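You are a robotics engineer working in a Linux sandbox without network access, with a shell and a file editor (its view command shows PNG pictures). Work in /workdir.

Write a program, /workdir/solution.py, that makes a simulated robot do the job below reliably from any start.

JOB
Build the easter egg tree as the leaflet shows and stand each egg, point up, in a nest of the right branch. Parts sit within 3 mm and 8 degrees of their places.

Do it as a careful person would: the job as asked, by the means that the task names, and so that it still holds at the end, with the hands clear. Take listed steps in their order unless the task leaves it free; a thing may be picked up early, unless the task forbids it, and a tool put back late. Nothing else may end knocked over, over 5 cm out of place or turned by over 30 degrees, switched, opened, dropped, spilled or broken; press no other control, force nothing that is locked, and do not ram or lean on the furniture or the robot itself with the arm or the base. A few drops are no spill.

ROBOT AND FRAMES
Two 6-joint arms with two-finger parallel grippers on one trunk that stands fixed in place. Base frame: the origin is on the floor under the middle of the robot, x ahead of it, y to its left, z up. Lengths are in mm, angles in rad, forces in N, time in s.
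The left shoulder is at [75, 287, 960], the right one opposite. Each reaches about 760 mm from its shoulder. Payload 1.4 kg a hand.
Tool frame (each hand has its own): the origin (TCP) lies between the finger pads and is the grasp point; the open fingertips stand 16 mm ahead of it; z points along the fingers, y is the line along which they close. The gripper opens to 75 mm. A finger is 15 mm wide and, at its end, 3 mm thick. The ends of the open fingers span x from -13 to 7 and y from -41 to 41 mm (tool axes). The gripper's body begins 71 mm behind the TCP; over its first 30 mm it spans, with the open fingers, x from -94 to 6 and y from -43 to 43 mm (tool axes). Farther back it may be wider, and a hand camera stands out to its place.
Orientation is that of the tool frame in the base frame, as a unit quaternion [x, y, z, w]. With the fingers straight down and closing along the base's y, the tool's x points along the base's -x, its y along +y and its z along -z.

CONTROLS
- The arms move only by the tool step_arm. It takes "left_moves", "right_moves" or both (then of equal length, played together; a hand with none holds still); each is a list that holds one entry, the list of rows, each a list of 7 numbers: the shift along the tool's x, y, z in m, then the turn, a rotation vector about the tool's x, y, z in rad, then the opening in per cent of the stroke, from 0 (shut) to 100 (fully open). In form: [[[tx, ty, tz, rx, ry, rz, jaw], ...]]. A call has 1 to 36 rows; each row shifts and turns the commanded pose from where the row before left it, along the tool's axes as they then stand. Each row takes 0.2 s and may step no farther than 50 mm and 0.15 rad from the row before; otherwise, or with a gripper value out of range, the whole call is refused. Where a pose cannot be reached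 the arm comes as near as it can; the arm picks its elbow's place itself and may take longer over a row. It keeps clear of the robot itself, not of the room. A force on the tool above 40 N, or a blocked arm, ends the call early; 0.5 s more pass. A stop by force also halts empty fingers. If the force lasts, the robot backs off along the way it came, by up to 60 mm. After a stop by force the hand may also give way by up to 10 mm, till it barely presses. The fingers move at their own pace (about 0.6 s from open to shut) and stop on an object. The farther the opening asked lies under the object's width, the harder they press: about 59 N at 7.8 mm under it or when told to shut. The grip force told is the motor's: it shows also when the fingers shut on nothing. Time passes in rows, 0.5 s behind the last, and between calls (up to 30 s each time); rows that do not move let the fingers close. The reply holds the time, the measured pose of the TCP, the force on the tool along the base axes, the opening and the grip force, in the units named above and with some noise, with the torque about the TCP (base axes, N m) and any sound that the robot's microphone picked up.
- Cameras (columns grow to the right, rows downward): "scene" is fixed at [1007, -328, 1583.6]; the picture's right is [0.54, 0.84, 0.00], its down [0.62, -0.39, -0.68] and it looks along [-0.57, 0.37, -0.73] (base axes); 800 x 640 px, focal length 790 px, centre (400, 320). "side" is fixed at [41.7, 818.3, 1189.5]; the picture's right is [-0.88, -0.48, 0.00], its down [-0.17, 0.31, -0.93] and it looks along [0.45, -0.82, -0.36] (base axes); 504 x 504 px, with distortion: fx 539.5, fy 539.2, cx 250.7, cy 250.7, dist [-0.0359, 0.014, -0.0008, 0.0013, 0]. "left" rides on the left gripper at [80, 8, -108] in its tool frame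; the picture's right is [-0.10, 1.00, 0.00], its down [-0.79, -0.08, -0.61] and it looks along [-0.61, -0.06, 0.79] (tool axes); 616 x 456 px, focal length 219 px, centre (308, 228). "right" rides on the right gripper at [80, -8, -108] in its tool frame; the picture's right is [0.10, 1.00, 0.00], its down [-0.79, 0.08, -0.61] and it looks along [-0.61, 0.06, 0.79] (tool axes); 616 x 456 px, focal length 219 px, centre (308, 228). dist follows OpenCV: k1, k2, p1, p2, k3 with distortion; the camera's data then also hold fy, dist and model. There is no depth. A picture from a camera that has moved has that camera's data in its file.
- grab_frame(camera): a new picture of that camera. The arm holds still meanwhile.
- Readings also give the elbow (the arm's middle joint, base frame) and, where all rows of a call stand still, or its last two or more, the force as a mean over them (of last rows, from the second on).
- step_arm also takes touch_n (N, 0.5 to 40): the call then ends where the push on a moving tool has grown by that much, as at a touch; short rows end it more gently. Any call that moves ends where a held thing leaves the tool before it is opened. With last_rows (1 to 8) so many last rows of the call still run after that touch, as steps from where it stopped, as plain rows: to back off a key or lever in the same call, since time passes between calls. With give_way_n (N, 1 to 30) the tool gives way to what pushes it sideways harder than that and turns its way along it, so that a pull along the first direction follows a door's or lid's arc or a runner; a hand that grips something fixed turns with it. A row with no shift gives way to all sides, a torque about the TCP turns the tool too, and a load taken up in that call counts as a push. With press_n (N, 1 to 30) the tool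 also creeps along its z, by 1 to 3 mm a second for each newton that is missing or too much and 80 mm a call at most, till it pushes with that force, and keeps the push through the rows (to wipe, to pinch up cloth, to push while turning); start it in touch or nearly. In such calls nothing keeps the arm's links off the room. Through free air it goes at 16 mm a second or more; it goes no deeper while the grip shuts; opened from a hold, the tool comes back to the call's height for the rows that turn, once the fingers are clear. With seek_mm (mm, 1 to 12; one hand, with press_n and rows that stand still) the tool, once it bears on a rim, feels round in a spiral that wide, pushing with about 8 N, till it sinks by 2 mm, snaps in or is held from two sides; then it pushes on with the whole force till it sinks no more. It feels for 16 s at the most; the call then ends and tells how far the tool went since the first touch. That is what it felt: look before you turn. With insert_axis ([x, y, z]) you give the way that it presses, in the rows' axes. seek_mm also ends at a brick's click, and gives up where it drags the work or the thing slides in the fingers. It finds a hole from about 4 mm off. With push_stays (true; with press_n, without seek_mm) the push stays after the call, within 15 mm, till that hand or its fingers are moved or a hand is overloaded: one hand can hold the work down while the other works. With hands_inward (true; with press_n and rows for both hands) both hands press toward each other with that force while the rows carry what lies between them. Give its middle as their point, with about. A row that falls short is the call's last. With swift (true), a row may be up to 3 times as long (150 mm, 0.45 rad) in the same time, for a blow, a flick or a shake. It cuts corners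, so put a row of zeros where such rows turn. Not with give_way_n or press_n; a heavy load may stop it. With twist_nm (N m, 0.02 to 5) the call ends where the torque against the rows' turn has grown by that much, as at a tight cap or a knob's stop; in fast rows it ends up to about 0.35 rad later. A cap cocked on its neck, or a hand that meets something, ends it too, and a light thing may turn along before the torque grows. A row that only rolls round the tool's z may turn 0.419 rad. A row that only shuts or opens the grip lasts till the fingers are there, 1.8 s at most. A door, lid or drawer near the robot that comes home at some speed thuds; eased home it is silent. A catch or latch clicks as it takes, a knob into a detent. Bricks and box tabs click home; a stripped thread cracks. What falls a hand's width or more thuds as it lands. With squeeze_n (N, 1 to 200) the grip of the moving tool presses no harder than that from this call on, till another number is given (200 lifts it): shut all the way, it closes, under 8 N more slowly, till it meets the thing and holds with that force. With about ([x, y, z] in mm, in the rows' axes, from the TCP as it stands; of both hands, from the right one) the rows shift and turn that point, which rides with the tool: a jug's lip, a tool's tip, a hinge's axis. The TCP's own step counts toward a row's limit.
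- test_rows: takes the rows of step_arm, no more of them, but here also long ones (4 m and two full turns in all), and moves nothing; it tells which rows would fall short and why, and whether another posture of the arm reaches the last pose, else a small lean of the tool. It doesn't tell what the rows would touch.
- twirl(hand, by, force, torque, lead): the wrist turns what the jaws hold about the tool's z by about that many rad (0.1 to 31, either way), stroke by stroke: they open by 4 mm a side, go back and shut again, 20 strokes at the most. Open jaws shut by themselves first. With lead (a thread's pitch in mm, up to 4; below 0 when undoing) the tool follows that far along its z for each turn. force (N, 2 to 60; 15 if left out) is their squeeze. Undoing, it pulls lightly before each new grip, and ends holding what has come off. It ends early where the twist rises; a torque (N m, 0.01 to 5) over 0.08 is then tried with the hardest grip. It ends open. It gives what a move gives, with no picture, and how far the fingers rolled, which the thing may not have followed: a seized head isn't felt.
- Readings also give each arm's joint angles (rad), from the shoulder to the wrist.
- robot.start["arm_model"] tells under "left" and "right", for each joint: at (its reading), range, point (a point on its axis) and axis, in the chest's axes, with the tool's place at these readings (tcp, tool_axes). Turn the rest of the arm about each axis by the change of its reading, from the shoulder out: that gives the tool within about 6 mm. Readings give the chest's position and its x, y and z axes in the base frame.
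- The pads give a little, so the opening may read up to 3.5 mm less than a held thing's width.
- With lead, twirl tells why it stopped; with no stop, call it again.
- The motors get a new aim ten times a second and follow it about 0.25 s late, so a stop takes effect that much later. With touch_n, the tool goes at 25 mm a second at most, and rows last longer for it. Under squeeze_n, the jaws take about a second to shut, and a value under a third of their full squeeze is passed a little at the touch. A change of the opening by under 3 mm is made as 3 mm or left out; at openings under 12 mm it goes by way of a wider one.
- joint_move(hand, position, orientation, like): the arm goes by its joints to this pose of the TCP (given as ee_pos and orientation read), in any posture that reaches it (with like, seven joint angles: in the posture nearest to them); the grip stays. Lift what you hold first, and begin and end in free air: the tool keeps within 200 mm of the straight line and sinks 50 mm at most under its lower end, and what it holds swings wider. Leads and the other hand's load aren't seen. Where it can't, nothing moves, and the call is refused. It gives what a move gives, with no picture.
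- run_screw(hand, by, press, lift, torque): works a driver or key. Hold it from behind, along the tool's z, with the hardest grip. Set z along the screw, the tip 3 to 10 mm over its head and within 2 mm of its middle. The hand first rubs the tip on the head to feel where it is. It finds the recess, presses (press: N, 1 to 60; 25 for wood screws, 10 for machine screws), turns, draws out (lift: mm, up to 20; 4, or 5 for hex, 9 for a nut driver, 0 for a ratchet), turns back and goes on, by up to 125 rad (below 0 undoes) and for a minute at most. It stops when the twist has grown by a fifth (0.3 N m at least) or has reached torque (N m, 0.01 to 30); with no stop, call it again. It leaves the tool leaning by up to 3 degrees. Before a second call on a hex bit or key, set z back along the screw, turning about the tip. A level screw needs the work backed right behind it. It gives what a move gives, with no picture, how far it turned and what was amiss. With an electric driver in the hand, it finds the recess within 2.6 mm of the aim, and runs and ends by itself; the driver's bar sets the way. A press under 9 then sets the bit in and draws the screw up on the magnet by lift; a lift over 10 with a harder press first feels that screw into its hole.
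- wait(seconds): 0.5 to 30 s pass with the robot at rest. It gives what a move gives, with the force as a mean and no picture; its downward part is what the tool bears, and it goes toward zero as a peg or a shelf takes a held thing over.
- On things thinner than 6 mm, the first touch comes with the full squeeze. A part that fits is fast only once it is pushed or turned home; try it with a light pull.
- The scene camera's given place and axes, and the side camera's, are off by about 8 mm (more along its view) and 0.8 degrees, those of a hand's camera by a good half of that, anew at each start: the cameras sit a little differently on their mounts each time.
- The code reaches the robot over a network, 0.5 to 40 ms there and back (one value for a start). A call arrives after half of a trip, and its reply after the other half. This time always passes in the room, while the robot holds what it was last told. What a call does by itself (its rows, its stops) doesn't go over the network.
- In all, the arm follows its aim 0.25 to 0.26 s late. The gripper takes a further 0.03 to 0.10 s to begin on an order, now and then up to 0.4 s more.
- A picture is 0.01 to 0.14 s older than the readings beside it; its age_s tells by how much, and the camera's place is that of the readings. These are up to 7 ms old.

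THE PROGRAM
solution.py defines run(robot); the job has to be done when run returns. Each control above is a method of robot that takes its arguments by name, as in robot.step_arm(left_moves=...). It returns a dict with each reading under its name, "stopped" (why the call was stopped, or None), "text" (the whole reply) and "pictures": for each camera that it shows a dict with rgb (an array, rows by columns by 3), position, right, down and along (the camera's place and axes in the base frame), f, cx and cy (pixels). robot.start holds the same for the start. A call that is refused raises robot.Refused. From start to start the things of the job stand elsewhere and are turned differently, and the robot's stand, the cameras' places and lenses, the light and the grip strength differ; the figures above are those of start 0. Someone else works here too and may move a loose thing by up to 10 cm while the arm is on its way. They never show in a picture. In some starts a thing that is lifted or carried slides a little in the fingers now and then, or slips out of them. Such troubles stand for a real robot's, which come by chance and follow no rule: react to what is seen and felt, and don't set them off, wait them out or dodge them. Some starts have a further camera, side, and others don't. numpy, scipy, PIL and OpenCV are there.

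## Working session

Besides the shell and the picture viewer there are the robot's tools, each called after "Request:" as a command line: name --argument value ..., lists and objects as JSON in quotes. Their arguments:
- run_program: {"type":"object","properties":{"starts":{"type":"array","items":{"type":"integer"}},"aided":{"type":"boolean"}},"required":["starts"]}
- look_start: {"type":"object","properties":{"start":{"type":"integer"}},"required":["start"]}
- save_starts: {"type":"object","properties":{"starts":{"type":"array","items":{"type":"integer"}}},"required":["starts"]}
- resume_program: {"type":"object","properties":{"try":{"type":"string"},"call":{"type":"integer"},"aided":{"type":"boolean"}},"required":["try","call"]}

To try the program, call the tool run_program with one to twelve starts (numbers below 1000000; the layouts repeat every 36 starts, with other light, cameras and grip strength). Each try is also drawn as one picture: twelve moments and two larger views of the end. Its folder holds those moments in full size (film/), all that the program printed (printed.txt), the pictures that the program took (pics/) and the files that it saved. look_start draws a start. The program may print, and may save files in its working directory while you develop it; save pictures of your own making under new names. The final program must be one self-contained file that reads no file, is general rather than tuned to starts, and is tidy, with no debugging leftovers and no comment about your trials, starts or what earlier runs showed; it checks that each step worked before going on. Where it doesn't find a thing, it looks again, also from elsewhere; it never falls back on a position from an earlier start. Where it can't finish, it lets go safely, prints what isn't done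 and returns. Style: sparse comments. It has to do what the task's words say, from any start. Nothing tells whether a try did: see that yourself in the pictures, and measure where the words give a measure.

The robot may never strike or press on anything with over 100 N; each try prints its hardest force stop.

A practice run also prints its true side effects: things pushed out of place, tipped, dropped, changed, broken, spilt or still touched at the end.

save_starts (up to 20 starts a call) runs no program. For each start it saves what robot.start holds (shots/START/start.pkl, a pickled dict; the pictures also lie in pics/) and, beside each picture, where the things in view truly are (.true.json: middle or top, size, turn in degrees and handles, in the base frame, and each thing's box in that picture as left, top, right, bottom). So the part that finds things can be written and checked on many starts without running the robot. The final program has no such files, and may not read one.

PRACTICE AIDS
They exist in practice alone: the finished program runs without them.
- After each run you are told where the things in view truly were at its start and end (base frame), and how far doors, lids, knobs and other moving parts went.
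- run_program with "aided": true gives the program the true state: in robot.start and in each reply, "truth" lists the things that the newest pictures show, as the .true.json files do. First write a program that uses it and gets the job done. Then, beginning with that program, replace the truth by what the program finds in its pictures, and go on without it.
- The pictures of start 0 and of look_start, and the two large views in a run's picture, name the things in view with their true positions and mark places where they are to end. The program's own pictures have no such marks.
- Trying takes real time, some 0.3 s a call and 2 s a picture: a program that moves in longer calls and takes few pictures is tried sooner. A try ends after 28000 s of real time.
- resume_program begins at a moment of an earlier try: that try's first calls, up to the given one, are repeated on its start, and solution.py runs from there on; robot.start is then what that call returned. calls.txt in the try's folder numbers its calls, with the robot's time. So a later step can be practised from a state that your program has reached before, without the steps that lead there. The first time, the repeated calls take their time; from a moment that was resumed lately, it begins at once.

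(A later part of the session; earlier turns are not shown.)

```bash
cd /workdir; cat src/d_arm.py src/e_plan.py
```

```text
# ---------------------------------------------------------------- arms

class Mishap(Exception):
    """A step did not go as it should."""


UPPER, FORE, WRIST, BEND, TCP = 264.0, 252.24, 74.0, 0.24017, np.array([44.0, 0.0, 166.3])
LOWEST = np.array([-2.3, -1.45, 0.44, -1.47, -1.47, -1.97])
HIGHEST = np.array([2.3, 1.97, 2.95, 1.47, 1.47, 1.97])
PLAY = np.array([3.0, 1.0, 0.7, 0.8, 2.0, 1.3]) / 1000
STROKE, SPARE = 75.0, 0.07


def links(q):
    """The middles of the shoulder, the elbow and both wrist joints, from the arm's foot."""
    pitch = np.cumsum(q[1:4]) - (0, BEND, 0)
    out = 20 + np.r_[0, np.cumsum((UPPER, FORE, WRIST) * np.sin(pitch))]
    return np.c_[out * np.cos(q[0]), out * np.sin(q[0]), np.r_[0, np.cumsum((UPPER, FORE, WRIST) * np.cos(pitch))]]


def forward(q):
    R = turn(2, q[0]) @ turn(1, q[1] + q[2] + q[3]) @ turn(0, q[4]) @ turn(2, q[5])
    return pose(links(q)[3] + R @ TCP, R)


def inverse(T):
    wrist = T[:3, 3] - T[:3, :3] @ TCP
    swing = np.arctan2(wrist[1], wrist[0])
    M = turn(2, swing).T @ T[:3, :3]
    pitch = np.arctan2(M[0, 2], M[2, 2]) % (2 * np.pi)
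    out, up = np.hypot(wrist[0], wrist[1]) - 20 - WRIST * np.sin(pitch), wrist[2] - WRIST * np.cos(pitch)
    bend = np.arccos(np.clip((out ** 2 + up ** 2 - UPPER ** 2 - FORE ** 2) / (2 * UPPER * FORE), -1, 1))
    lift = np.arctan2(out, up) - np.arctan2(FORE * np.sin(bend), UPPER + FORE * np.cos(bend))
    return np.array([swing, lift, bend + BEND, pitch - lift - bend - BEND,
                     -np.arcsin(np.clip(M[1, 2], -1, 1)), np.arctan2(M[1, 0], M[1, 1])])


def load(q):
    """Roughly, the weight's lever on each joint."""
    levers = 0.62 * np.sin(np.cumsum(q[1:4]))
    return np.r_[0, np.cumsum(levers[::-1])[::-1], 0.4 * np.sin(q[4]) * np.cos(q[1:4].sum()), 0]


def slopes(f, x):
    """How the pose f(x) moves, in its own axes, with each element of x."""
    back = inv(f(x))
    return np.array([twist(back @ f(x + d)) for d in 1e-5 * np.eye(len(x))]).T / 1e-5


@cache
def hand_balls(opening):
    """Balls (x, y, z, radius) that fill out the hand, in the tool's axes."""
    z = np.array([15.5, 9, 1, -8, -18, -28, -38, -49, -60])
    backs, thicks = np.interp(-z, (-16, 11, 37, 60), (-7, -26, -47, -92)), np.interp(-z, (-16, 11, 37, 60), (3, 7, 17, 24))
    balls = [(x, side * (opening / 2 + y), c, np.interp(-c, (0, 60), (0, 4)))
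             for c, back, thick in zip(z, backs, thicks) for x in np.linspace(back, 6.5, int((6.5 - back) / 11) + 2)
             for side in (-1, 1) for y in (0, thick)]
    balls += [(x, y, -79, 10) for x in np.linspace(-86, -2, 7) for y in np.linspace(-35, 35, 6)]
    balls += [(-44, 0, c, 32) for c in (-105, -125, -145, -170)] + [(-82, 0, -98, 17)]
    return np.array(balls + [(x, 0, -120, 13) for x in range(-5, 75, 15)] + [(86, y, -116, 17) for y in (-7, 7)])


class Arm:
    """One arm: its readings, a running estimate of how they differ from the truth, and its moves."""

    def __init__(self, robot, name):
        self.robot, self.name, self.sign = robot, name, 1 if name == 'right' else -1
        self.foot = pose((60, -300 * self.sign, 960))
        self.read(robot.start)
        self.command, self.jaw, self.side, self.held = self.told, STROKE, np.zeros(6), None
        self.lag = np.array([(-7, -28, -22, -19, -13, -13), (6, 22, 16, 16, 11, 12)]) / 1000
        picture = robot.start['pictures'].get(name) or robot.grab_frame(camera=name)['pictures'][name]
        axes = Rotation.from_matrix(np.c_[picture['right'], picture['down'], picture['along']]).as_matrix()
        self.mount = inv(self.told) @ pose(picture['position'], axes)
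        # Joint offsets, joint sag, the foot's pose and the camera mount's pose.
        self.bias = np.zeros(24)
        self.doubt = np.diag(np.r_[0.015, 0.02, 0.02, 0.05, 0.04, 0.04, [0.012] * 6,
                                   np.repeat([8, 0.012, 3.5, 0.008], 3)] ** 2)
        self.eye, self.tone = Body(np.eye(4)), None
        self.hand = Thing('hand', inv(self.mount), (4, 4, 4, 0.3, 0.3, 0.3), self.eye)
        self.predict()
        self.home = self.joints(pose((340, -250 * self.sign, 970), downward(0, 5 * DEG)))
        self.park = self.joints(pose((280, -460 * self.sign, 970), downward(-0.5 * self.sign, 0)))

    def read(self, reply):
        self.reply, self.opening = reply, reply[self.name + '_grip_width']
        self.told = pose(reply[self.name + '_ee_pos'], Rotation.from_quat(reply[self.name + '_orientation']).as_matrix())
        j = reply[self.name + '_joint angles']
        q = np.array([self.sign * j[0], j[1], j[3], j[4], self.sign * (j[5] - np.pi / 2), self.sign * j[6]])
        scale = np.repeat([10, 1400], 3)
        J, off = slopes(forward, q) * scale[:, None], twist(inv(self.foot @ forward(q)) @ self.told) * scale
        self.q = q + np.linalg.solve(J.T @ J + 1e6 * np.eye(6), J.T @ off)

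    def eye_at(self, q, side, bias):
        true = q + bias[:6] + bias[6:12] * load(q) - PLAY * side
        return self.foot @ screw(bias[12:18]) @ forward(true) @ self.mount @ screw(bias[18:])

    def predict(self):
        self.eye.local = self.expected = self.eye_at(self.q, self.side, self.bias)
        self.H = slopes(lambda bias: self.eye_at(self.q, self.side, bias), self.bias)
        self.eye.cov = self.spread = self.H @ self.doubt @ self.H.T + np.diag(np.repeat([0.1, 3e-4], 3) ** 2)
        self.before = self.foot @ screw(self.bias[12:18])
        self.after = self.mount @ screw(self.bias[18:]) @ self.hand.local
        self.hand.solids = hand_shape(self.opening)

    def learn(self):
        """Take the camera's pose as fitted to a picture into the estimate."""
        seen, cov = self.eye.local, self.eye.cov
        gain = self.doubt @ self.H.T @ np.linalg.inv(self.spread)
        for _ in range(2):
            self.bias = self.bias + gain @ twist(inv(self.eye_at(self.q, self.side, self.bias)) @ seen)
        self.doubt = self.doubt - gain @ (self.spread - cov) @ gain.T
        self.predict()

    def tool(self, q, side=0):
        return self.before @ forward(q + self.bias[:6] + self.bias[6:12] * load(q) - PLAY * side) @ self.after

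    def unsure(self, q):
        """By how many mm the tool may lie beside where it is expected at q."""
        J = slopes(lambda bias: self.eye_at(q, 0, bias) @ self.hand.local, self.bias)[:3]
        return np.sqrt(np.trace(J @ self.doubt @ J.T))

    def joints(self, T, side=0, spare=0):
        """The readings at which the tool is truly at T, or None if they lie over `spare` beyond the ranges in use."""
        q = inverse(inv(self.before) @ T @ inv(self.after)) - self.bias[:6] + PLAY * side
        q = q - self.bias[6:12] * load(q)
        return q if (q > LOWEST - spare).all() and (q < HIGHEST + spare).all() and q[2] + self.bias[2] > 0.3 else None

    def balls(self, q, hand):
        """Balls that fill out the arm at q, with the given ones in its hand."""
        joints = apply(self.foot, links(q))
        motor = joints[3] - turn(2, q[0]) @ turn(1, q[1:4].sum()) @ (62, 0, 0)
        limbs = np.concatenate([np.linspace(a, b, n) for a, b, n in zip(joints, joints[1:], (5, 7, 2))] + [[motor]])[2:]
        return np.r_[np.c_[apply(self.tool(q), hand[:, :3]), hand[:, 3]], np.c_[limbs, np.full(len(limbs), 42)]]

    def send(self, aims, rest, **options):
        """Command the joint angles one after the other, then hold still for `rest` rows."""
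        rows, jaw = [], float(np.clip(self.jaw / STROKE * 100, 0, 100))
        for aim in aims:
            goal = self.foot @ forward(aim)
            whole = twist(inv(self.command) @ goal)
            for left in range(int(max(np.linalg.norm(whole[:3]) / 48, np.linalg.norm(whole[3:]) / 0.145)) + 1, 0, -1):
                d = twist(inv(self.command) @ goal) / left
                self.command = self.command @ screw(d)
                rows.append([*map(float, d[:3] / 1000), *map(float, d[3:]), jaw])
        rows += [[0, 0, 0, 0, 0, 0, jaw]] * rest
        start = self.q
        for i in range(0, len(rows), 36):
            reply = self.robot.step_arm(**{self.name + '_moves': [rows[i:i + 36]]}, **options)
            trouble = reply['stopped'] or next((key for key in reply if 'out of reach' in key), None)
            self.read(reply)
            if trouble:
                self.restart()
                break
            if self.held and self.opening < 8:
                trouble = f'the {self.held.kind} is lost'
                break
        self.doubt[:6, :6] += np.eye(6) * (0.004 ** 2 * np.linalg.norm(self.q - start) + 0.0003 ** 2)
        self.predict()
        if trouble:
            raise Mishap(f'the {self.name} arm stopped: {trouble}')

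    def restart(self):
        """After a stop, make the commanded pose a known one again."""
        self.command = shifted(self.told, UP * 3)
        try:
            self.robot.joint_move(hand=self.name, position=self.command[:3, 3].tolist(), like=list(self.reply[self.name + '_joint angles']),
                                  orientation=Rotation.from_matrix(self.command[:3, :3]).as_quat().tolist())
        except self.robot.Refused:
            self.command = self.told
        self.read(self.robot.wait(seconds=0.5))

    def follow(self, route, pace=42, ease=False):
        """Go through the joint angles of the route, at `pace` mm a row, commanding ahead by the joints' friction.

        With ease, the commands end in the middle of the friction, where no joint creeps on.
        """
        aims, q, run = [], self.q, np.zeros(6)
        for goal in route:
            d = twist(inv(forward(q)) @ forward(goal))
            count = int(max(np.linalg.norm(d[:3]) / pace, np.linalg.norm(d[3:]) / 0.12, abs(goal - q).max() / 0.15)) + 1
            step = (goal - q) / count
            for _ in range(count):
                q, run = q + step, np.where(step * run > 0, run + step, step)
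                self.side = np.clip(self.side + step / 0.003, -1, 1)
                aims.append(q + self.lag.mean(0) + self.side * (self.lag[1] - self.lag[0]) / 2)
        pushed = aims[-1]
        self.send(aims + ([pushed, pushed, q + self.lag.mean(0)] if ease else []), 0 if ease else 2)
        for i in np.flatnonzero((abs(run) > 0.009) & (abs(self.q - q) < 0.02)):
            self.lag[int(run[i] > 0), i] += 0.4 * (q[i] - self.q[i])

    def line(self, T, pace=14):
        """Take the tool straight to T."""
        start = self.hand.T
        d = twist(inv(start) @ T)
        count = int(np.linalg.norm(d[:3]) / 25) + 1
        route = [self.joints(start @ screw(d * (k + 1) / count), 0, SPARE) for k in range(count)]
        if route[-1] is None:
            raise Mishap(f'the {self.name} arm cannot reach')
        self.follow([q for q in route if q is not None], pace)

    def run_up(self, away):
        """A small step in all joints, enough to free each from its friction, that moves the tool about by `away`."""
        J = self.hand.T[:3, :3] @ slopes(self.tool, self.q)[:3]
        least, plain = np.array([9, 20, 16, 16, 15, 15]) / 1000, np.linalg.pinv(J) @ away
        steps = [signs * np.maximum(least, signs * plain) for signs in map(np.array, product((-1, 1), repeat=6))]
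        return min((step for step in steps if step[1] < 0), key=lambda step: np.linalg.norm(J @ step - away))

    def hit(self, T, away):
        """Back off and come to T, so that every joint ends moving and lands alike each time."""
        back = self.run_up(away)
        q = self.joints(T, -np.sign(back), SPARE)
        if q is None:
            raise Mishap(f'the {self.name} arm cannot reach')
        self.follow([q + back, q + back, q + back / 2, q], 40, ease=True)

    def dip(self, angle):
        """Lower the arm by the shoulder alone; friction holds the other joints where they are."""
        aim = self.q + self.lag.mean(0)
        aim[1] = self.q[1] + self.lag[1, 1]
        self.side[1] = 1
        self.send([aim + np.eye(6)[1] * angle * k / 3 for k in (1, 2, 3)], 2)

    def shut(self, force):
        self.jaw = 0
        self.send([], 3, squeeze_n=force)

    def open(self, opening):
        """Stop leaning on what is held, then let go."""
        self.send([self.q + self.lag.mean(0)], 0)
        self.jaw = opening
        self.send([], 1)


# ---------------------------------------------------------------- planning

CEILING, LEVERS = 1040, np.array([450, 450, 330, 220, 160, 90])
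FINGER = np.array([(6.5, 16), (-7, 16), (-26, -11)])


def downward(swing, tilt):
    """The fingers pointing down, then tilted about their closing line (below 0: the camera goes low) and swung round."""
    return turn(2, swing) @ np.diag([-1.0, 1, -1]) @ turn(1, tilt)


def apart(a, b):
    return cdist(a[:, :3], b[:, :3]) - a[:, 3:] - b[:, 3]


class Room:
    """What is in the way: the solids of some things, and some balls."""

    def __init__(self, things, balls=np.zeros((0, 4))):
        placed = [(thing.T, solid) for thing in things for solid in thing.solids]
        self.bounds = np.array([[*apply(T, solid.centre), solid.radius] for T, solid in placed])
        self.planes, self.balls = [solid.planes @ inv(T) for T, solid in placed], balls

    def gap(self, balls, least=25.0):
        near = apart(self.bounds, balls) < least
        for i in np.flatnonzero(near.any(1)):
            some, planes = balls[near[i]], self.planes[i]
            least = min(least, ((some[:, :3] @ planes[:, :3].T + planes[:, 3]).max(1) - some[:, 3]).min())
        return apart(self.balls, balls).min(initial=least)


def fixture(points, parent, stuff='grip'):
    thing = Thing('fixture', np.eye(4), np.ones(6))
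    thing.parent, thing.solids = parent, [Solid(points, stuff, UNSEEN)]
    return thing


def part_balls(kind, T):
    return np.c_[apply(T, skin(kind)[0][::2]), np.ones(len(skin(kind)[0][::2]))]


def grasps(kind, T, ways):
    """Ways to hold a part that rests at T, in families that come to the same where it may be set down in `ways` turns.

    A hold gives the tool's pose in the part's axes and the point and width between the pads; a rough one is unfit for pegs.
    """
    lying, families = lean(T) > 0.8, {}
    swings, tilts = np.arange(0, 360, 360 / max(ways, 24)), range(-90, 36, 10 if ways < 30 else 5)
    if lying:
        swings = np.arctan2(T[2, 1], T[2, 0]) / DEG + np.array([0, 180, -15, 15, 165, 195])
        tilts = [sign * tilt for sign in (-1, 1) for tilt in (35, 42, 48, 55, 62, 75, 90, 105, 120)]
    # The point between the pads, the height that the fingertips stay above, the width, roughness, swings and tilts.
    if kind in REACH:
        holds = [((0, 0, 7), 2.5, 24.6, False, (0, 180), tilts)]
        holds += [((x, 0, 9), 2.5, 45.8, True, (30, 150, 210, 330), (-20, -35, -50)) for x in (-REACH[kind], REACH[kind])]
    elif kind == 'bird':
        holds = [((0, 0, 50.5), 0, 58, True, (90, 270), tilts) if lying else ((0, 0, 37), 27, 14.8, False, (0, 180), tilts)]
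    elif kind == 'trunk piece':
        holds = [((0, 0, 21 if lying else 24), 6, 27, False, swings, tilts)]
    else:
        holds = [((0, 0, 24.5), 14.5, 42, False, swings, tilts)]
    bottom = apply(T, np.concatenate([solid.points for solid in SHAPES[kind]]))[:, 2].min()
    for point, clear, width, rough, swings, tilts in holds:
        for swing, tilt in product(swings, tilts):
            R, depth = downward(swing * DEG, tilt * DEG), 3
            for M, spare in ((T[:3, :3] @ R, apply(T, point)[2] - bottom - 2.5), (R, point[2] - clear)):
                if M[2, 2] < -0.45:
                    depth = max(depth, ((-FINGER @ M[2, ::2]).max() + abs(M[2, 1]) * (width / 2 + 12) - spare) / -M[2, 2])
            grasp = SimpleNamespace(T=pose(point - R[:, 2] * min(depth, 14), R), point=point, width=width, rough=rough)
            turns = (swing + 0.01) * ways // 360
            families.setdefault(rounded(upright((0, 0, 0), -turns * 2 * np.pi / ways) @ grasp.T), []).append(grasp)
    return list(families.values())


def rounded(T):
    return (np.rint(T[:3] * [50, 50, 50, 2] + 0.01) + 0.0).tobytes()


def strain(q):
    """A cost for postures near the ends of the joints' ranges."""
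    return np.inf if q is None else (np.maximum(0.2 - np.minimum(q - LOWEST, HIGHEST - q), 0) ** 2).sum() * 60


class Rater:
    """Rates the tool's poses at a place and straight above it, by the arm's posture and the room round the hand."""

    def __init__(self, things, supports):
        self.room, self.floor, self.known = Room([thing for thing in things if thing not in supports]), Room(supports), {}

    def __call__(self, arm, T, opening, lift, least=0):
        key = arm, opening, lift, rounded(T)
            self.known[key] = self.rate(arm, T, hand_balls(opening), lift, least)

    def rate(self, arm, T, hand, lift, least):
        postures, cost = [arm.joints(shifted(T, UP * up)) for up in (0, lift)], 0
        if postures[0] is None or postures[1] is None:
            return np.inf
        for q in (*postures, np.mean(postures, 0)):
            balls = arm.balls(q, hand)
            gap = min(self.room.gap(balls, 14), self.floor.gap(balls[balls[:, 3] > 5], 14))
            if gap < least + 3 or self.floor.gap(balls, 0) < least:
                return np.inf
            cost = max(cost, strain(q) + ((14 - gap) / 4) ** 2 + q[4] ** 2 / 2)
        over = arm.joints(shifted(T, UP * (lift + 40)))
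        roofed = over is not None and self.room.gap(arm.balls(over, hand), 8) < 8
        return cost + 5 * roofed + (T[2, 0] + 0.2) ** 2 * 2 + max(q[0] * arm.sign, 0)


def route(arm, goal, room, hand, effort):
    """Joint angles, one a row, that take the arm to the goal well clear of the room but for both ends; or None."""
    rng, ends = np.random.default_rng(0), [(balls, room.gap(balls)) for balls in (arm.balls(q, hand) for q in (arm.q, goal))]
    front = np.flatnonzero(hand[:, 3] < 2)

    def free(q):
        balls = arm.balls(q, hand)
        margin = min([20] + [gap - 1 + 0.15 * max(np.linalg.norm((balls - end)[front], axis=1).max() - 35, 0) for end, gap in ends])
        return balls[0, 2] < CEILING and room.gap(balls, margin) >= margin

    def between(a, b, step):
        return np.linspace(a, b, int(np.linalg.norm(arm.balls(a, hand) - arm.balls(b, hand), axis=1).max() / step) + 2)[1:]

    def grow(tree, aim):
        """Lengthen the tree's nearest path toward the aim as far as it is free."""
        path = min(tree, key=lambda path: np.linalg.norm((path[-1] - aim) * LEVERS))
        way = list(takewhile(free, between(path[-1], aim, 8)))
        if way:
            tree.append(path + way[-1:])
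        return way and way[-1]

    trees, aim = ([[arm.q]], [[goal]]), goal
    for turn_no in range(effort):
        near, far = trees[turn_no % 2], trees[1 - turn_no % 2]
        reached = [] if aim is None else grow(near, aim)
        if len(reached) and np.array_equal(grow(far, reached), reached):
            break
        if rng.random() < 0.6:
            step = rng.normal(size=3) * rng.choice([10, 40]) + UP * rng.choice([20, 70])
            aim = arm.joints(shifted(arm.tool(far[rng.integers(len(far))][-1]), step))
        else:
            aim = np.clip(rng.dirichlet([1, 1, 1]) @ [arm.q, goal, arm.home] + rng.normal(size=6) * 0.3, LOWEST, HIGHEST)
    else:
        return None
    corners = trees[0][-1] + trees[1][-1][::-1]
    marks, q, rows = [q for a, b in zip(corners, corners[1:]) for q in between(a, b, 30)], arm.q, []
    while marks:
        k = next((k for k in range(len(marks) - 1, 0, -1) if all(map(free, between(q, marks[k], 8)[::-1]))), 0)
        spent = 0
        for q in between(q, marks[k], 4):
            spent += 4 / np.clip(1.6 * room.gap(arm.balls(q, hand)), 8, 40)
            if spent >= 0.9:
                rows, spent = rows + [q], 0
        marks, rows = marks[k + 1:], rows + [q]
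    return rows


def vantages(arm, target, worth):
    """Postures with the target in the camera's view, the best first: near, and with a line of sight of high worth."""
    found = []
    for bearing, out, up, aside, tilt in product(range(0, 360, 30), (70, 120, 180, 260), (40, 90, 150), (0, -35, 35, -70, 70), (0, -20, -40)):
        T = pose(target + turn(2, bearing * DEG) @ (-out, 0, up), downward((bearing + aside) * DEG, tilt * DEG))
        camera = T @ arm.mount
        x, y, z = apply(inv(camera), target)
        if abs(x) < 0.95 * z and -0.7 * z < y < 0.45 * z and T[2, 3] < 1030:
            q, ray = arm.joints(T), target - camera[:3, 3]
            if strain(q) < 1:
                found.append(((worth(unit(ray)) if worth else 1) * 200 / max(np.linalg.norm(ray), 190) - 0.06 * np.linalg.norm(q - arm.q), q))
    return [q for _, q in sorted(found, key=lambda pair: -pair[0])]
```

```bash
cd /workdir; sed -n 1,330p src/f_job.py
```

```text
# ---------------------------------------------------------------- the job

BOARD_LEVEL, NEST_FLOOR = 752.0, 4.0
STACK = ['trunk piece', 'long branch', 'trunk piece', 'middle branch', 'trunk piece', 'short branch', 'bird']
EGGS = {'red egg': 'long branch', 'blue egg': 'middle branch', 'yellow egg': 'short branch'}
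PARTS = ['foot', *REACH, *EGGS, *EGGS, 'trunk piece', 'trunk piece', 'trunk piece', 'bird']
SYMMETRY = {'trunk piece': 4, 'bird': 1, **dict.fromkeys(REACH, 2)}
HOVER, SLACK = 32, 10


def opening_for(grasp):
    return min(grasp.width + 18, STROKE)


def middle(part):
    return apply(part.T, skin(part.kind)[0].mean(0))


class Site:
    """Where a part is to sit: a pose on a base, which the part enters from `depth` above, in any of `ways` turns."""

    def __init__(self, base, local, depth, ways, supports):
        self.base, self.local, self.depth, self.ways, self.supports = base, local, depth, ways, supports
        self.lift = depth + (12 if base.kind in REACH else 22)

    def level(self, way=0, up=0):
        return self.base.levelled() @ self.local @ upright(UP * up, way * 2 * np.pi / self.ways)

    def at(self, way=0, up=0):
        """The part's pose: plumb, but where the site is while the tree leans."""
        return shifted(self.level(way, up), ((self.base.T - self.base.levelled()) @ self.local)[:3, 3])

    def offset(self, part):
        return inv(self.base.T @ self.local) @ part.T

    def near(self, part):
        centre = skin(part.kind)[0].mean(0)
        return np.linalg.norm(apply(self.offset(part), centre) - centre) < 22

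    def holds(self, part, lenience=1.0):
        """An egg has to stand straight; any other part is straight once it is down on its peg."""
        off, (far, leaning) = self.offset(part), (3.5, 5.5) if part.kind in EGGS else (5, 9)
        return (np.linalg.norm(apply(off, UP * 15) - UP * 15) < far * lenience and lean(off) < leaning * DEG * lenience
                and abs(wrap(heading(off), 2 * np.pi / self.ways)) < 7 * DEG * lenience)

    def seat(self, part):
        """Take a part to sit as its peg allows."""
        off = self.offset(part)
        T = self.base.T @ self.local @ upright((*np.clip(off[:2, 3], -1, 1), 0), heading(off))
        part.put(T, (0.5, 0.5, 0.15, 0.2, 0.2, 1.5), self.supports[-1])


class Job:
    def __init__(self, robot):
        self.robot, self.arms = robot, [Arm(robot, 'left'), Arm(robot, 'right')]
        self.board = Thing('board', upright((450, 0, BOARD_LEVEL)), np.ones(6))
        self.furnish()
        self.parts, self.tree, self.sites, self.rings, self.leads, self.views, self.seen = [], [], {}, [], [], [], {}

    def furnish(self):
        """The table, the leaflet's stand behind the board, the robot's own platform and the layer that loose parts lie in."""
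        self.table = fixture(box((-260, 600), (-900, 900), (-60, -12)), self.board)
        self.apron = fixture(box((-185, 185), (-410, 410), (-14, -12)), self.board, 'table')
        self.leaflet = fixture(slab([(195, -12), (330, 255), (600, 255), (600, -12)], 450), self.board)
        self.platform = fixture(box((-300, 188), (-418, 418), (808, 884)), None)
        self.layer = fixture(box((-230, 200), (-550, 550), (0, 58)), self.board)

    @property
    def things(self):
        return [self.board, self.apron, self.platform] + self.parts + [arm.hand for arm in self.arms]

    @property
    def stack(self):
        """The parts that are threaded on the foot's peg and on each other, from the bottom up."""
        return [part for part in self.tree[2:] if part.kind not in EGGS]

    def other(self, arm):
        return self.arms[arm is self.arms[0]]

    def holder(self):
        return next((arm for arm in self.arms if arm.held), None)

    def loose(self, kind):
        return [part for part in self.parts if part.kind == kind and part not in self.tree]

    def missing(self):
        return list((Counter(PARTS) - Counter(part.kind for part in self.parts)).elements())

    def forget(self, part):
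        """Give up a part's place as known; it is the first where the part will be sought."""
        self.parts.remove(part)
        self.tree = [other for other in self.tree if other is not part]
        self.leads.append(part)
        part.put(part.T if part.parent in self.tree else shifted(part.T, UP * (BOARD_LEVEL + 20 - middle(part)[2])), np.ones(6))
        for arm in self.arms:
            arm.held = None if arm.held is part else arm.held

    # Looking

    def snap(self, arms):
        return [View(self.robot.grab_frame(camera=arm.name)['pictures'][arm.name], arm.eye) for arm in arms]

    def sight(self, arms, unsteady):
        """Take pictures and keep those whose camera can be fitted to the steady things. Returns their arms."""
        steady = [thing for thing in self.things if thing not in unsteady and thing.parent not in [arm.eye for arm in self.arms]]
        self.views, self.seen = [], {}
        for arm, view in zip(arms, self.snap(arms)):
            arm.tone = view.balance(self.things, arm.tone)
            if view.locate(self.things, steady) > -0.25:
                arm.eye.cov, arm.eye.rest = arm.spread, arm.expected
                self.views.append(view)
            else:
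                arm.predict()
        return [arm for arm in arms if arm.eye in [view.eye for view in self.views]]

    def look(self, arms):
        """Fit the cameras, the hands and the parts to new pictures. Returns the share of each outline that is borne out."""
        tipping = self.stack if len(self.stack) == len(STACK) else []
        arms = self.sight(arms, riders(self.parts, tipping[0]) if tipping else [])
        if not arms:
            return Counter()
        for part in self.parts:
            tips, turns = 0.8 * (part in tipping), 0.3 * (part.kind not in EGGS and part not in self.tree[:2])
            part.loosen((0.2, 0.2, 0.1 * tips, tips, tips, turns))
        wanted = self.parts + [arm.hand for arm in arms]
        self.seen = refine(self.views, self.things, [arm.eye for arm in arms] + wanted, (7, 4, 2.5, 1.5), [self.board] + wanted)
        for branch in tipping[1::2]:
            if self.seen[branch][0] > 40 and self.seen[branch][1] < 0.6:
                fit_tipping(self.views, self.things, branch)
                self.seen = refine(self.views, self.things, riders(self.parts, tipping[0]), (4, 2.5, 1.5), self.parts)
        for arm in arms:
            arm.learn()
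        return Counter({thing: share for thing, (_, share) in self.seen.items()})

    def spots(self):
        """Points on the board and on the table round it where a part may rest."""
        cells = np.mgrid[-240:191:4, -560:561:4].reshape(2, -1).T
        spots = apply(self.board.T, np.c_[cells, np.where((abs(cells) < (150, 370)).all(1), 0, -12)])
        return spots[spots[:, 0] > 205]

    def seats(self, kind):
        """The sites on the tree where a lost part of this kind may have come to rest."""
        due, site = self.next_step() if self.tree else (None, None)
        return self.nests(REACH, self.parts) if kind in EGGS else [site] * (kind == due)

    def add(self, part):
        for site in self.seats(part.kind):
            if site.near(part):
                part.put(part.T, (2, 2, 2, 5, 5, 10), site.supports[-1])
        self.parts.append(part)
        if part.kind == 'foot':
            part.put(upright(part.T[:3, 3], heading(self.board.T)), (3, 3, 0.1, 0.1, 0.1, 0.1))
            self.tree = [part, Thing('peg', part.T, (0.3, 0.3, 0.1, 0.1, 0.1, 1.5), part)]
            self.parts.append(self.tree[1])
        refine(self.views, self.things, [view.eye for view in self.views] + self.parts, (5, 3, 1.5))
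        if part.kind == 'trunk piece':
            fit_spin(self.views, self.things, part)

    def search(self, trust=0.85):
        """Seek the missing parts in the newest pictures, the plainest first. What is seen but not trusted becomes a lead."""
        while self.views and self.missing():
            fits = [find(self.views, self.things, kind, self.spots(), [site.at() for site in self.seats(kind)])
                    for kind in dict.fromkeys(self.missing())]
            fits, count = sorted(filter(None, fits), key=lambda fit: -fit.trust), len(self.parts)
            for fit in fits:
                if fit.trust > max(trust, fits[0].trust - 0.3) and Room(self.things).gap(part_balls(fit.thing.kind, fit.T)) > -6:
                    self.add(fit.thing)
            if len(self.parts) == count:
                self.leads += [fit.thing for fit in fits if all(np.linalg.norm(middle(lead) - middle(fit.thing)) > 30 for lead in self.leads)]
                break
        self.leads = [lead for lead in self.leads if lead.kind in self.missing()]

    def review(self, trust=0.85):
        """Give up the parts that the newest pictures do not bear out, and seek them there."""
        fixed = self.tree[:2] + self.stack[:len(STACK) - 1] + [arm.held for arm in self.arms]
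        for part, (count, share) in self.seen.items():
            if part in self.parts and part not in fixed:
                blurred = count > 35 and share < (0.3 if part.kind == 'bird' else 0.4)
                if blurred or share < 0.6 and likeness(self.views, self.things, part).wrong > 0.4:
                    self.forget(part)
        self.search(trust)

    def survey(self):
        for arm in self.arms:
            arm.follow([arm.home])
        told, self.views = np.array([arm.eye.T[:3, 3] for arm in self.arms]), self.snap(self.arms)
        for arm, view in zip(self.arms, self.views):
            T, arm.tone = find_board(view, BOARD_LEVEL)
            if arm is self.arms[0]:
                self.board.local = T
            arm.eye.local = self.board.T @ inv(T) @ arm.eye.T
            arm.eye.loosen((15, 15, 0, 0, 0, 2))
            view.balance(self.things, arm.tone)
            refine([view], self.things, [arm.eye], (30, 20, 12, 6, 3, 2), [self.board])
            arm.tone = view.balance(self.things, arm.tone)
            refine([view], self.things, [arm.hand], (16, 10, 5, 2), [arm.hand])
        # Lay the scene where both cameras are nearest to their readings.
        seen = np.array([arm.eye.T[:3, 3] for arm in self.arms])
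        yaw = np.angle(complex(*(told[0] - told[1])[:2]) / complex(*(seen[0] - seen[1])[:2]))
        shift = upright(told.mean(0) * (1, 1, 0), yaw) @ pose(-seen.mean(0) * (1, 1, 0))
        for body in [self.board] + [arm.eye for arm in self.arms]:
            body.local = shift @ body.local
        self.search()
        for arm in self.arms:
            arm.learn()
        for y in (225, -250):
            self.examine(apply(self.board.T, (0, y, 20)), lambda ray: abs(ray[1]) + 0.2)

    def examine(self, target, worth, trust=0.85):
        """Look at a place from near by, with the arm on its side if it can, and seek the missing parts there."""
        for arm in sorted(self.arms, key=lambda arm: np.linalg.norm(arm.foot[:3, 3] - target)):
            if self.watch(arm, target, worth):
                self.look([arm])
                return self.review(trust)

    def seek(self, kinds):
        """Follow the leads, and look at one place after another until no part of these kinds is missing."""
        tour, followed = list(product((0, 1), [(0, -280), (0, 0), (0, 280), (-120, -120), (-120, 120), (0, -440), (0, 440)])), []
        while tour:
            repeats = [sum(np.linalg.norm(middle(lead) - place) < 40 for place in followed) for lead in self.leads]
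            if min(repeats, default=3) < 3:
                lead = self.leads.pop(np.argmin(repeats))
                across = lead.T[:3, 1] if lead.kind == 'bird' else turn(2, min(repeats) * 2.1) @ (0.3, 0, -1)
                followed.append(middle(lead))
                self.examine(middle(lead), lambda ray: abs(ray @ across) ** 2, 0.8 - 0.13 * min(repeats))
            elif set(kinds) & set(self.missing()):
                axis, (x, y) = tour.pop(0)
                self.examine(apply(self.board.T, (x, y, 20)), lambda ray: abs(ray[axis]) + 0.2)
            else:
                break
        self.leads = []

    # Moving

    def load(self, arm):
        hand = hand_balls(round(max(arm.opening, arm.jaw)))
        return np.r_[hand, part_balls(arm.held.kind, inv(arm.hand.T) @ arm.held.T)] if arm.held else hand

    def obstacles(self, but):
        return [self.board, self.table, self.leaflet, self.platform] + [part for part in self.parts if part is not but]

    def room(self, arm, more=np.zeros((0, 4))):
        """What is in the arm's way: while a part is missing, that is the whole layer that it may lie in."""
        other = self.other(arm)
        balls = np.r_[other.balls(other.q, self.load(other)), more] + (0, 0, 0, 12)
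        return Room(self.obstacles(arm.held) + [self.layer] * bool(self.missing()), balls)

    def way(self, arm, goal):
        """A free way to a posture; the other arm is parked if it bars it."""
        if goal is None:
            raise Mishap(f'the {arm.name} arm cannot reach')
        other, hand = self.other(arm), self.load(arm)
        barred = apart(self.room(arm).balls, arm.balls(goal, hand)).min() < 15
        way = None if barred else route(arm, goal, self.room(arm), hand, 200)
        if way is None and abs(other.q - other.park).max() > 0.1:
            aside = route(other, other.park, self.room(other), self.load(other), 1500)
            if aside:
                other.follow(aside)
        way = way or route(arm, goal, self.room(arm), hand, 1500)
        if way is None:
            raise Mishap(f'no free way for the {arm.name} arm')
        return way

    def travel(self, arm, T):
        """Take the tool to T; where the arm is unsure of its place, look before the last stretch."""
        way = self.way(arm, arm.joints(T, 0, SPARE))
        far = [i for i, q in enumerate(way) if np.linalg.norm((arm.tool(q) - T)[:3, 3]) > 55]
        if far and arm.unsure(way[-1]) > 5:
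            arm.follow(way[:far[-1] + 1])
            self.look([arm])
            way = self.way(arm, arm.joints(T, 0, SPARE))
        arm.follow(way)

    def watch(self, arm, target, worth=None, keep_off=np.zeros((0, 4))):
        """Bring the arm's camera to a place with a clear view of the target."""
        room, hand, other, tries = self.room(arm, keep_off), self.load(arm), self.other(arm), 0
        points = target + np.array(box((-12, 12), (-12, 12), (-10, 14)))
        for q in vantages(arm, target, worth):
            if room.gap(arm.balls(q, hand)) < 22:
                continue
            fingers = Thing('hand', arm.tool(q), np.ones(6))
            fingers.solids, eye = arm.hand.solids, (fingers.T @ arm.mount)[:3, 3]
            depth = cast(self.parts + [self.platform, other.hand, fingers], eye, unit(points - eye))[0]
            if (depth < np.linalg.norm(points - eye, axis=1) - 45).sum() > 1:
                continue
            way, tries = route(arm, q, self.room(arm), hand, 150), tries + 1
            if way:
                arm.follow(way)
            if way or tries == 4:
                return bool(way)
        return False

    # Choosing holds

    def best_move(self, kind, start, site, picking, placing):
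        """The easiest hold that takes a part from the pose `start` to the site, and its pose there."""
        best, goals = SimpleNamespace(cost=np.inf), [site.at(way) for way in range(site.ways)]
        for arm, family in product(self.arms, grasps(kind, start, site.ways)):
            if family[0].rough and site.base.kind in PEGS:
                continue
            tools = [goal @ family[0].T for goal in goals]
            costs = [placing(arm, tool, family[0].width + SLACK, site.lift) for tool in tools]
            for grasp in family if min(costs) < best.cost else ():
                cost = min(costs) + picking(arm, start @ grasp.T, opening_for(grasp), HOVER) + 3 * grasp.rough
                if cost < best.cost:
                    best = SimpleNamespace(cost=cost, arm=arm, grasp=grasp, site=site, end=tools[np.argmin(costs)] @ inv(grasp.T))
        return best

    def nests(self, branches, eggs):
        """The nests of these branches that hold none of these eggs."""
        sites = [Site(branch, pose((side * REACH[branch.kind], 0, NEST_FLOOR)), NEST_TOP - NEST_FLOOR, 72, [branch])
                 for branch in self.tree if branch.kind in branches for side in (-1, 1)]
        return [site for site in sites if not any(site.near(egg) for egg in eggs if egg.kind in EGGS)]

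    def stands(self, part, lying, near):
        """Free places to put a part down and take a new hold, the nearest first."""
        rest, yaws = np.eye(4), (0, 90) if part.kind in REACH else range(0, 360, 45) if part.kind == 'bird' else (0,)
        if lying:
            rest, yaws = upright((0, 0, 0), -np.arctan2(part.T[1, 2], part.T[0, 2])) @ pose(R=part.T[:3, :3]), range(0, 360, 45)
            points = apply(rest, skin(part.kind)[0])
            rest = shifted(rest, -np.r_[points.mean(0)[:2], points[:, 2].min()])
        in_ring = part.kind in EGGS and not lying
        rows = [(x, 0) for x in (-100, -30, 40, 105)] + [(-195, -12)] * int(self.board.T[0, 3] > 480 and part.kind in REACH)
        places = self.rings if in_ring else [(x, y, z) for x, z in rows for y in range(-330, 331, 55)]
        room, found = Room([thing for thing in self.parts if thing is not part]), []
        for p, yaw in product(sorted(places, key=lambda p: np.linalg.norm(apply(self.board.T, p) - near)), yaws):
            local = upright(p, yaw * DEG) @ rest
            points = part_balls(part.kind, local)[:, :3]
```

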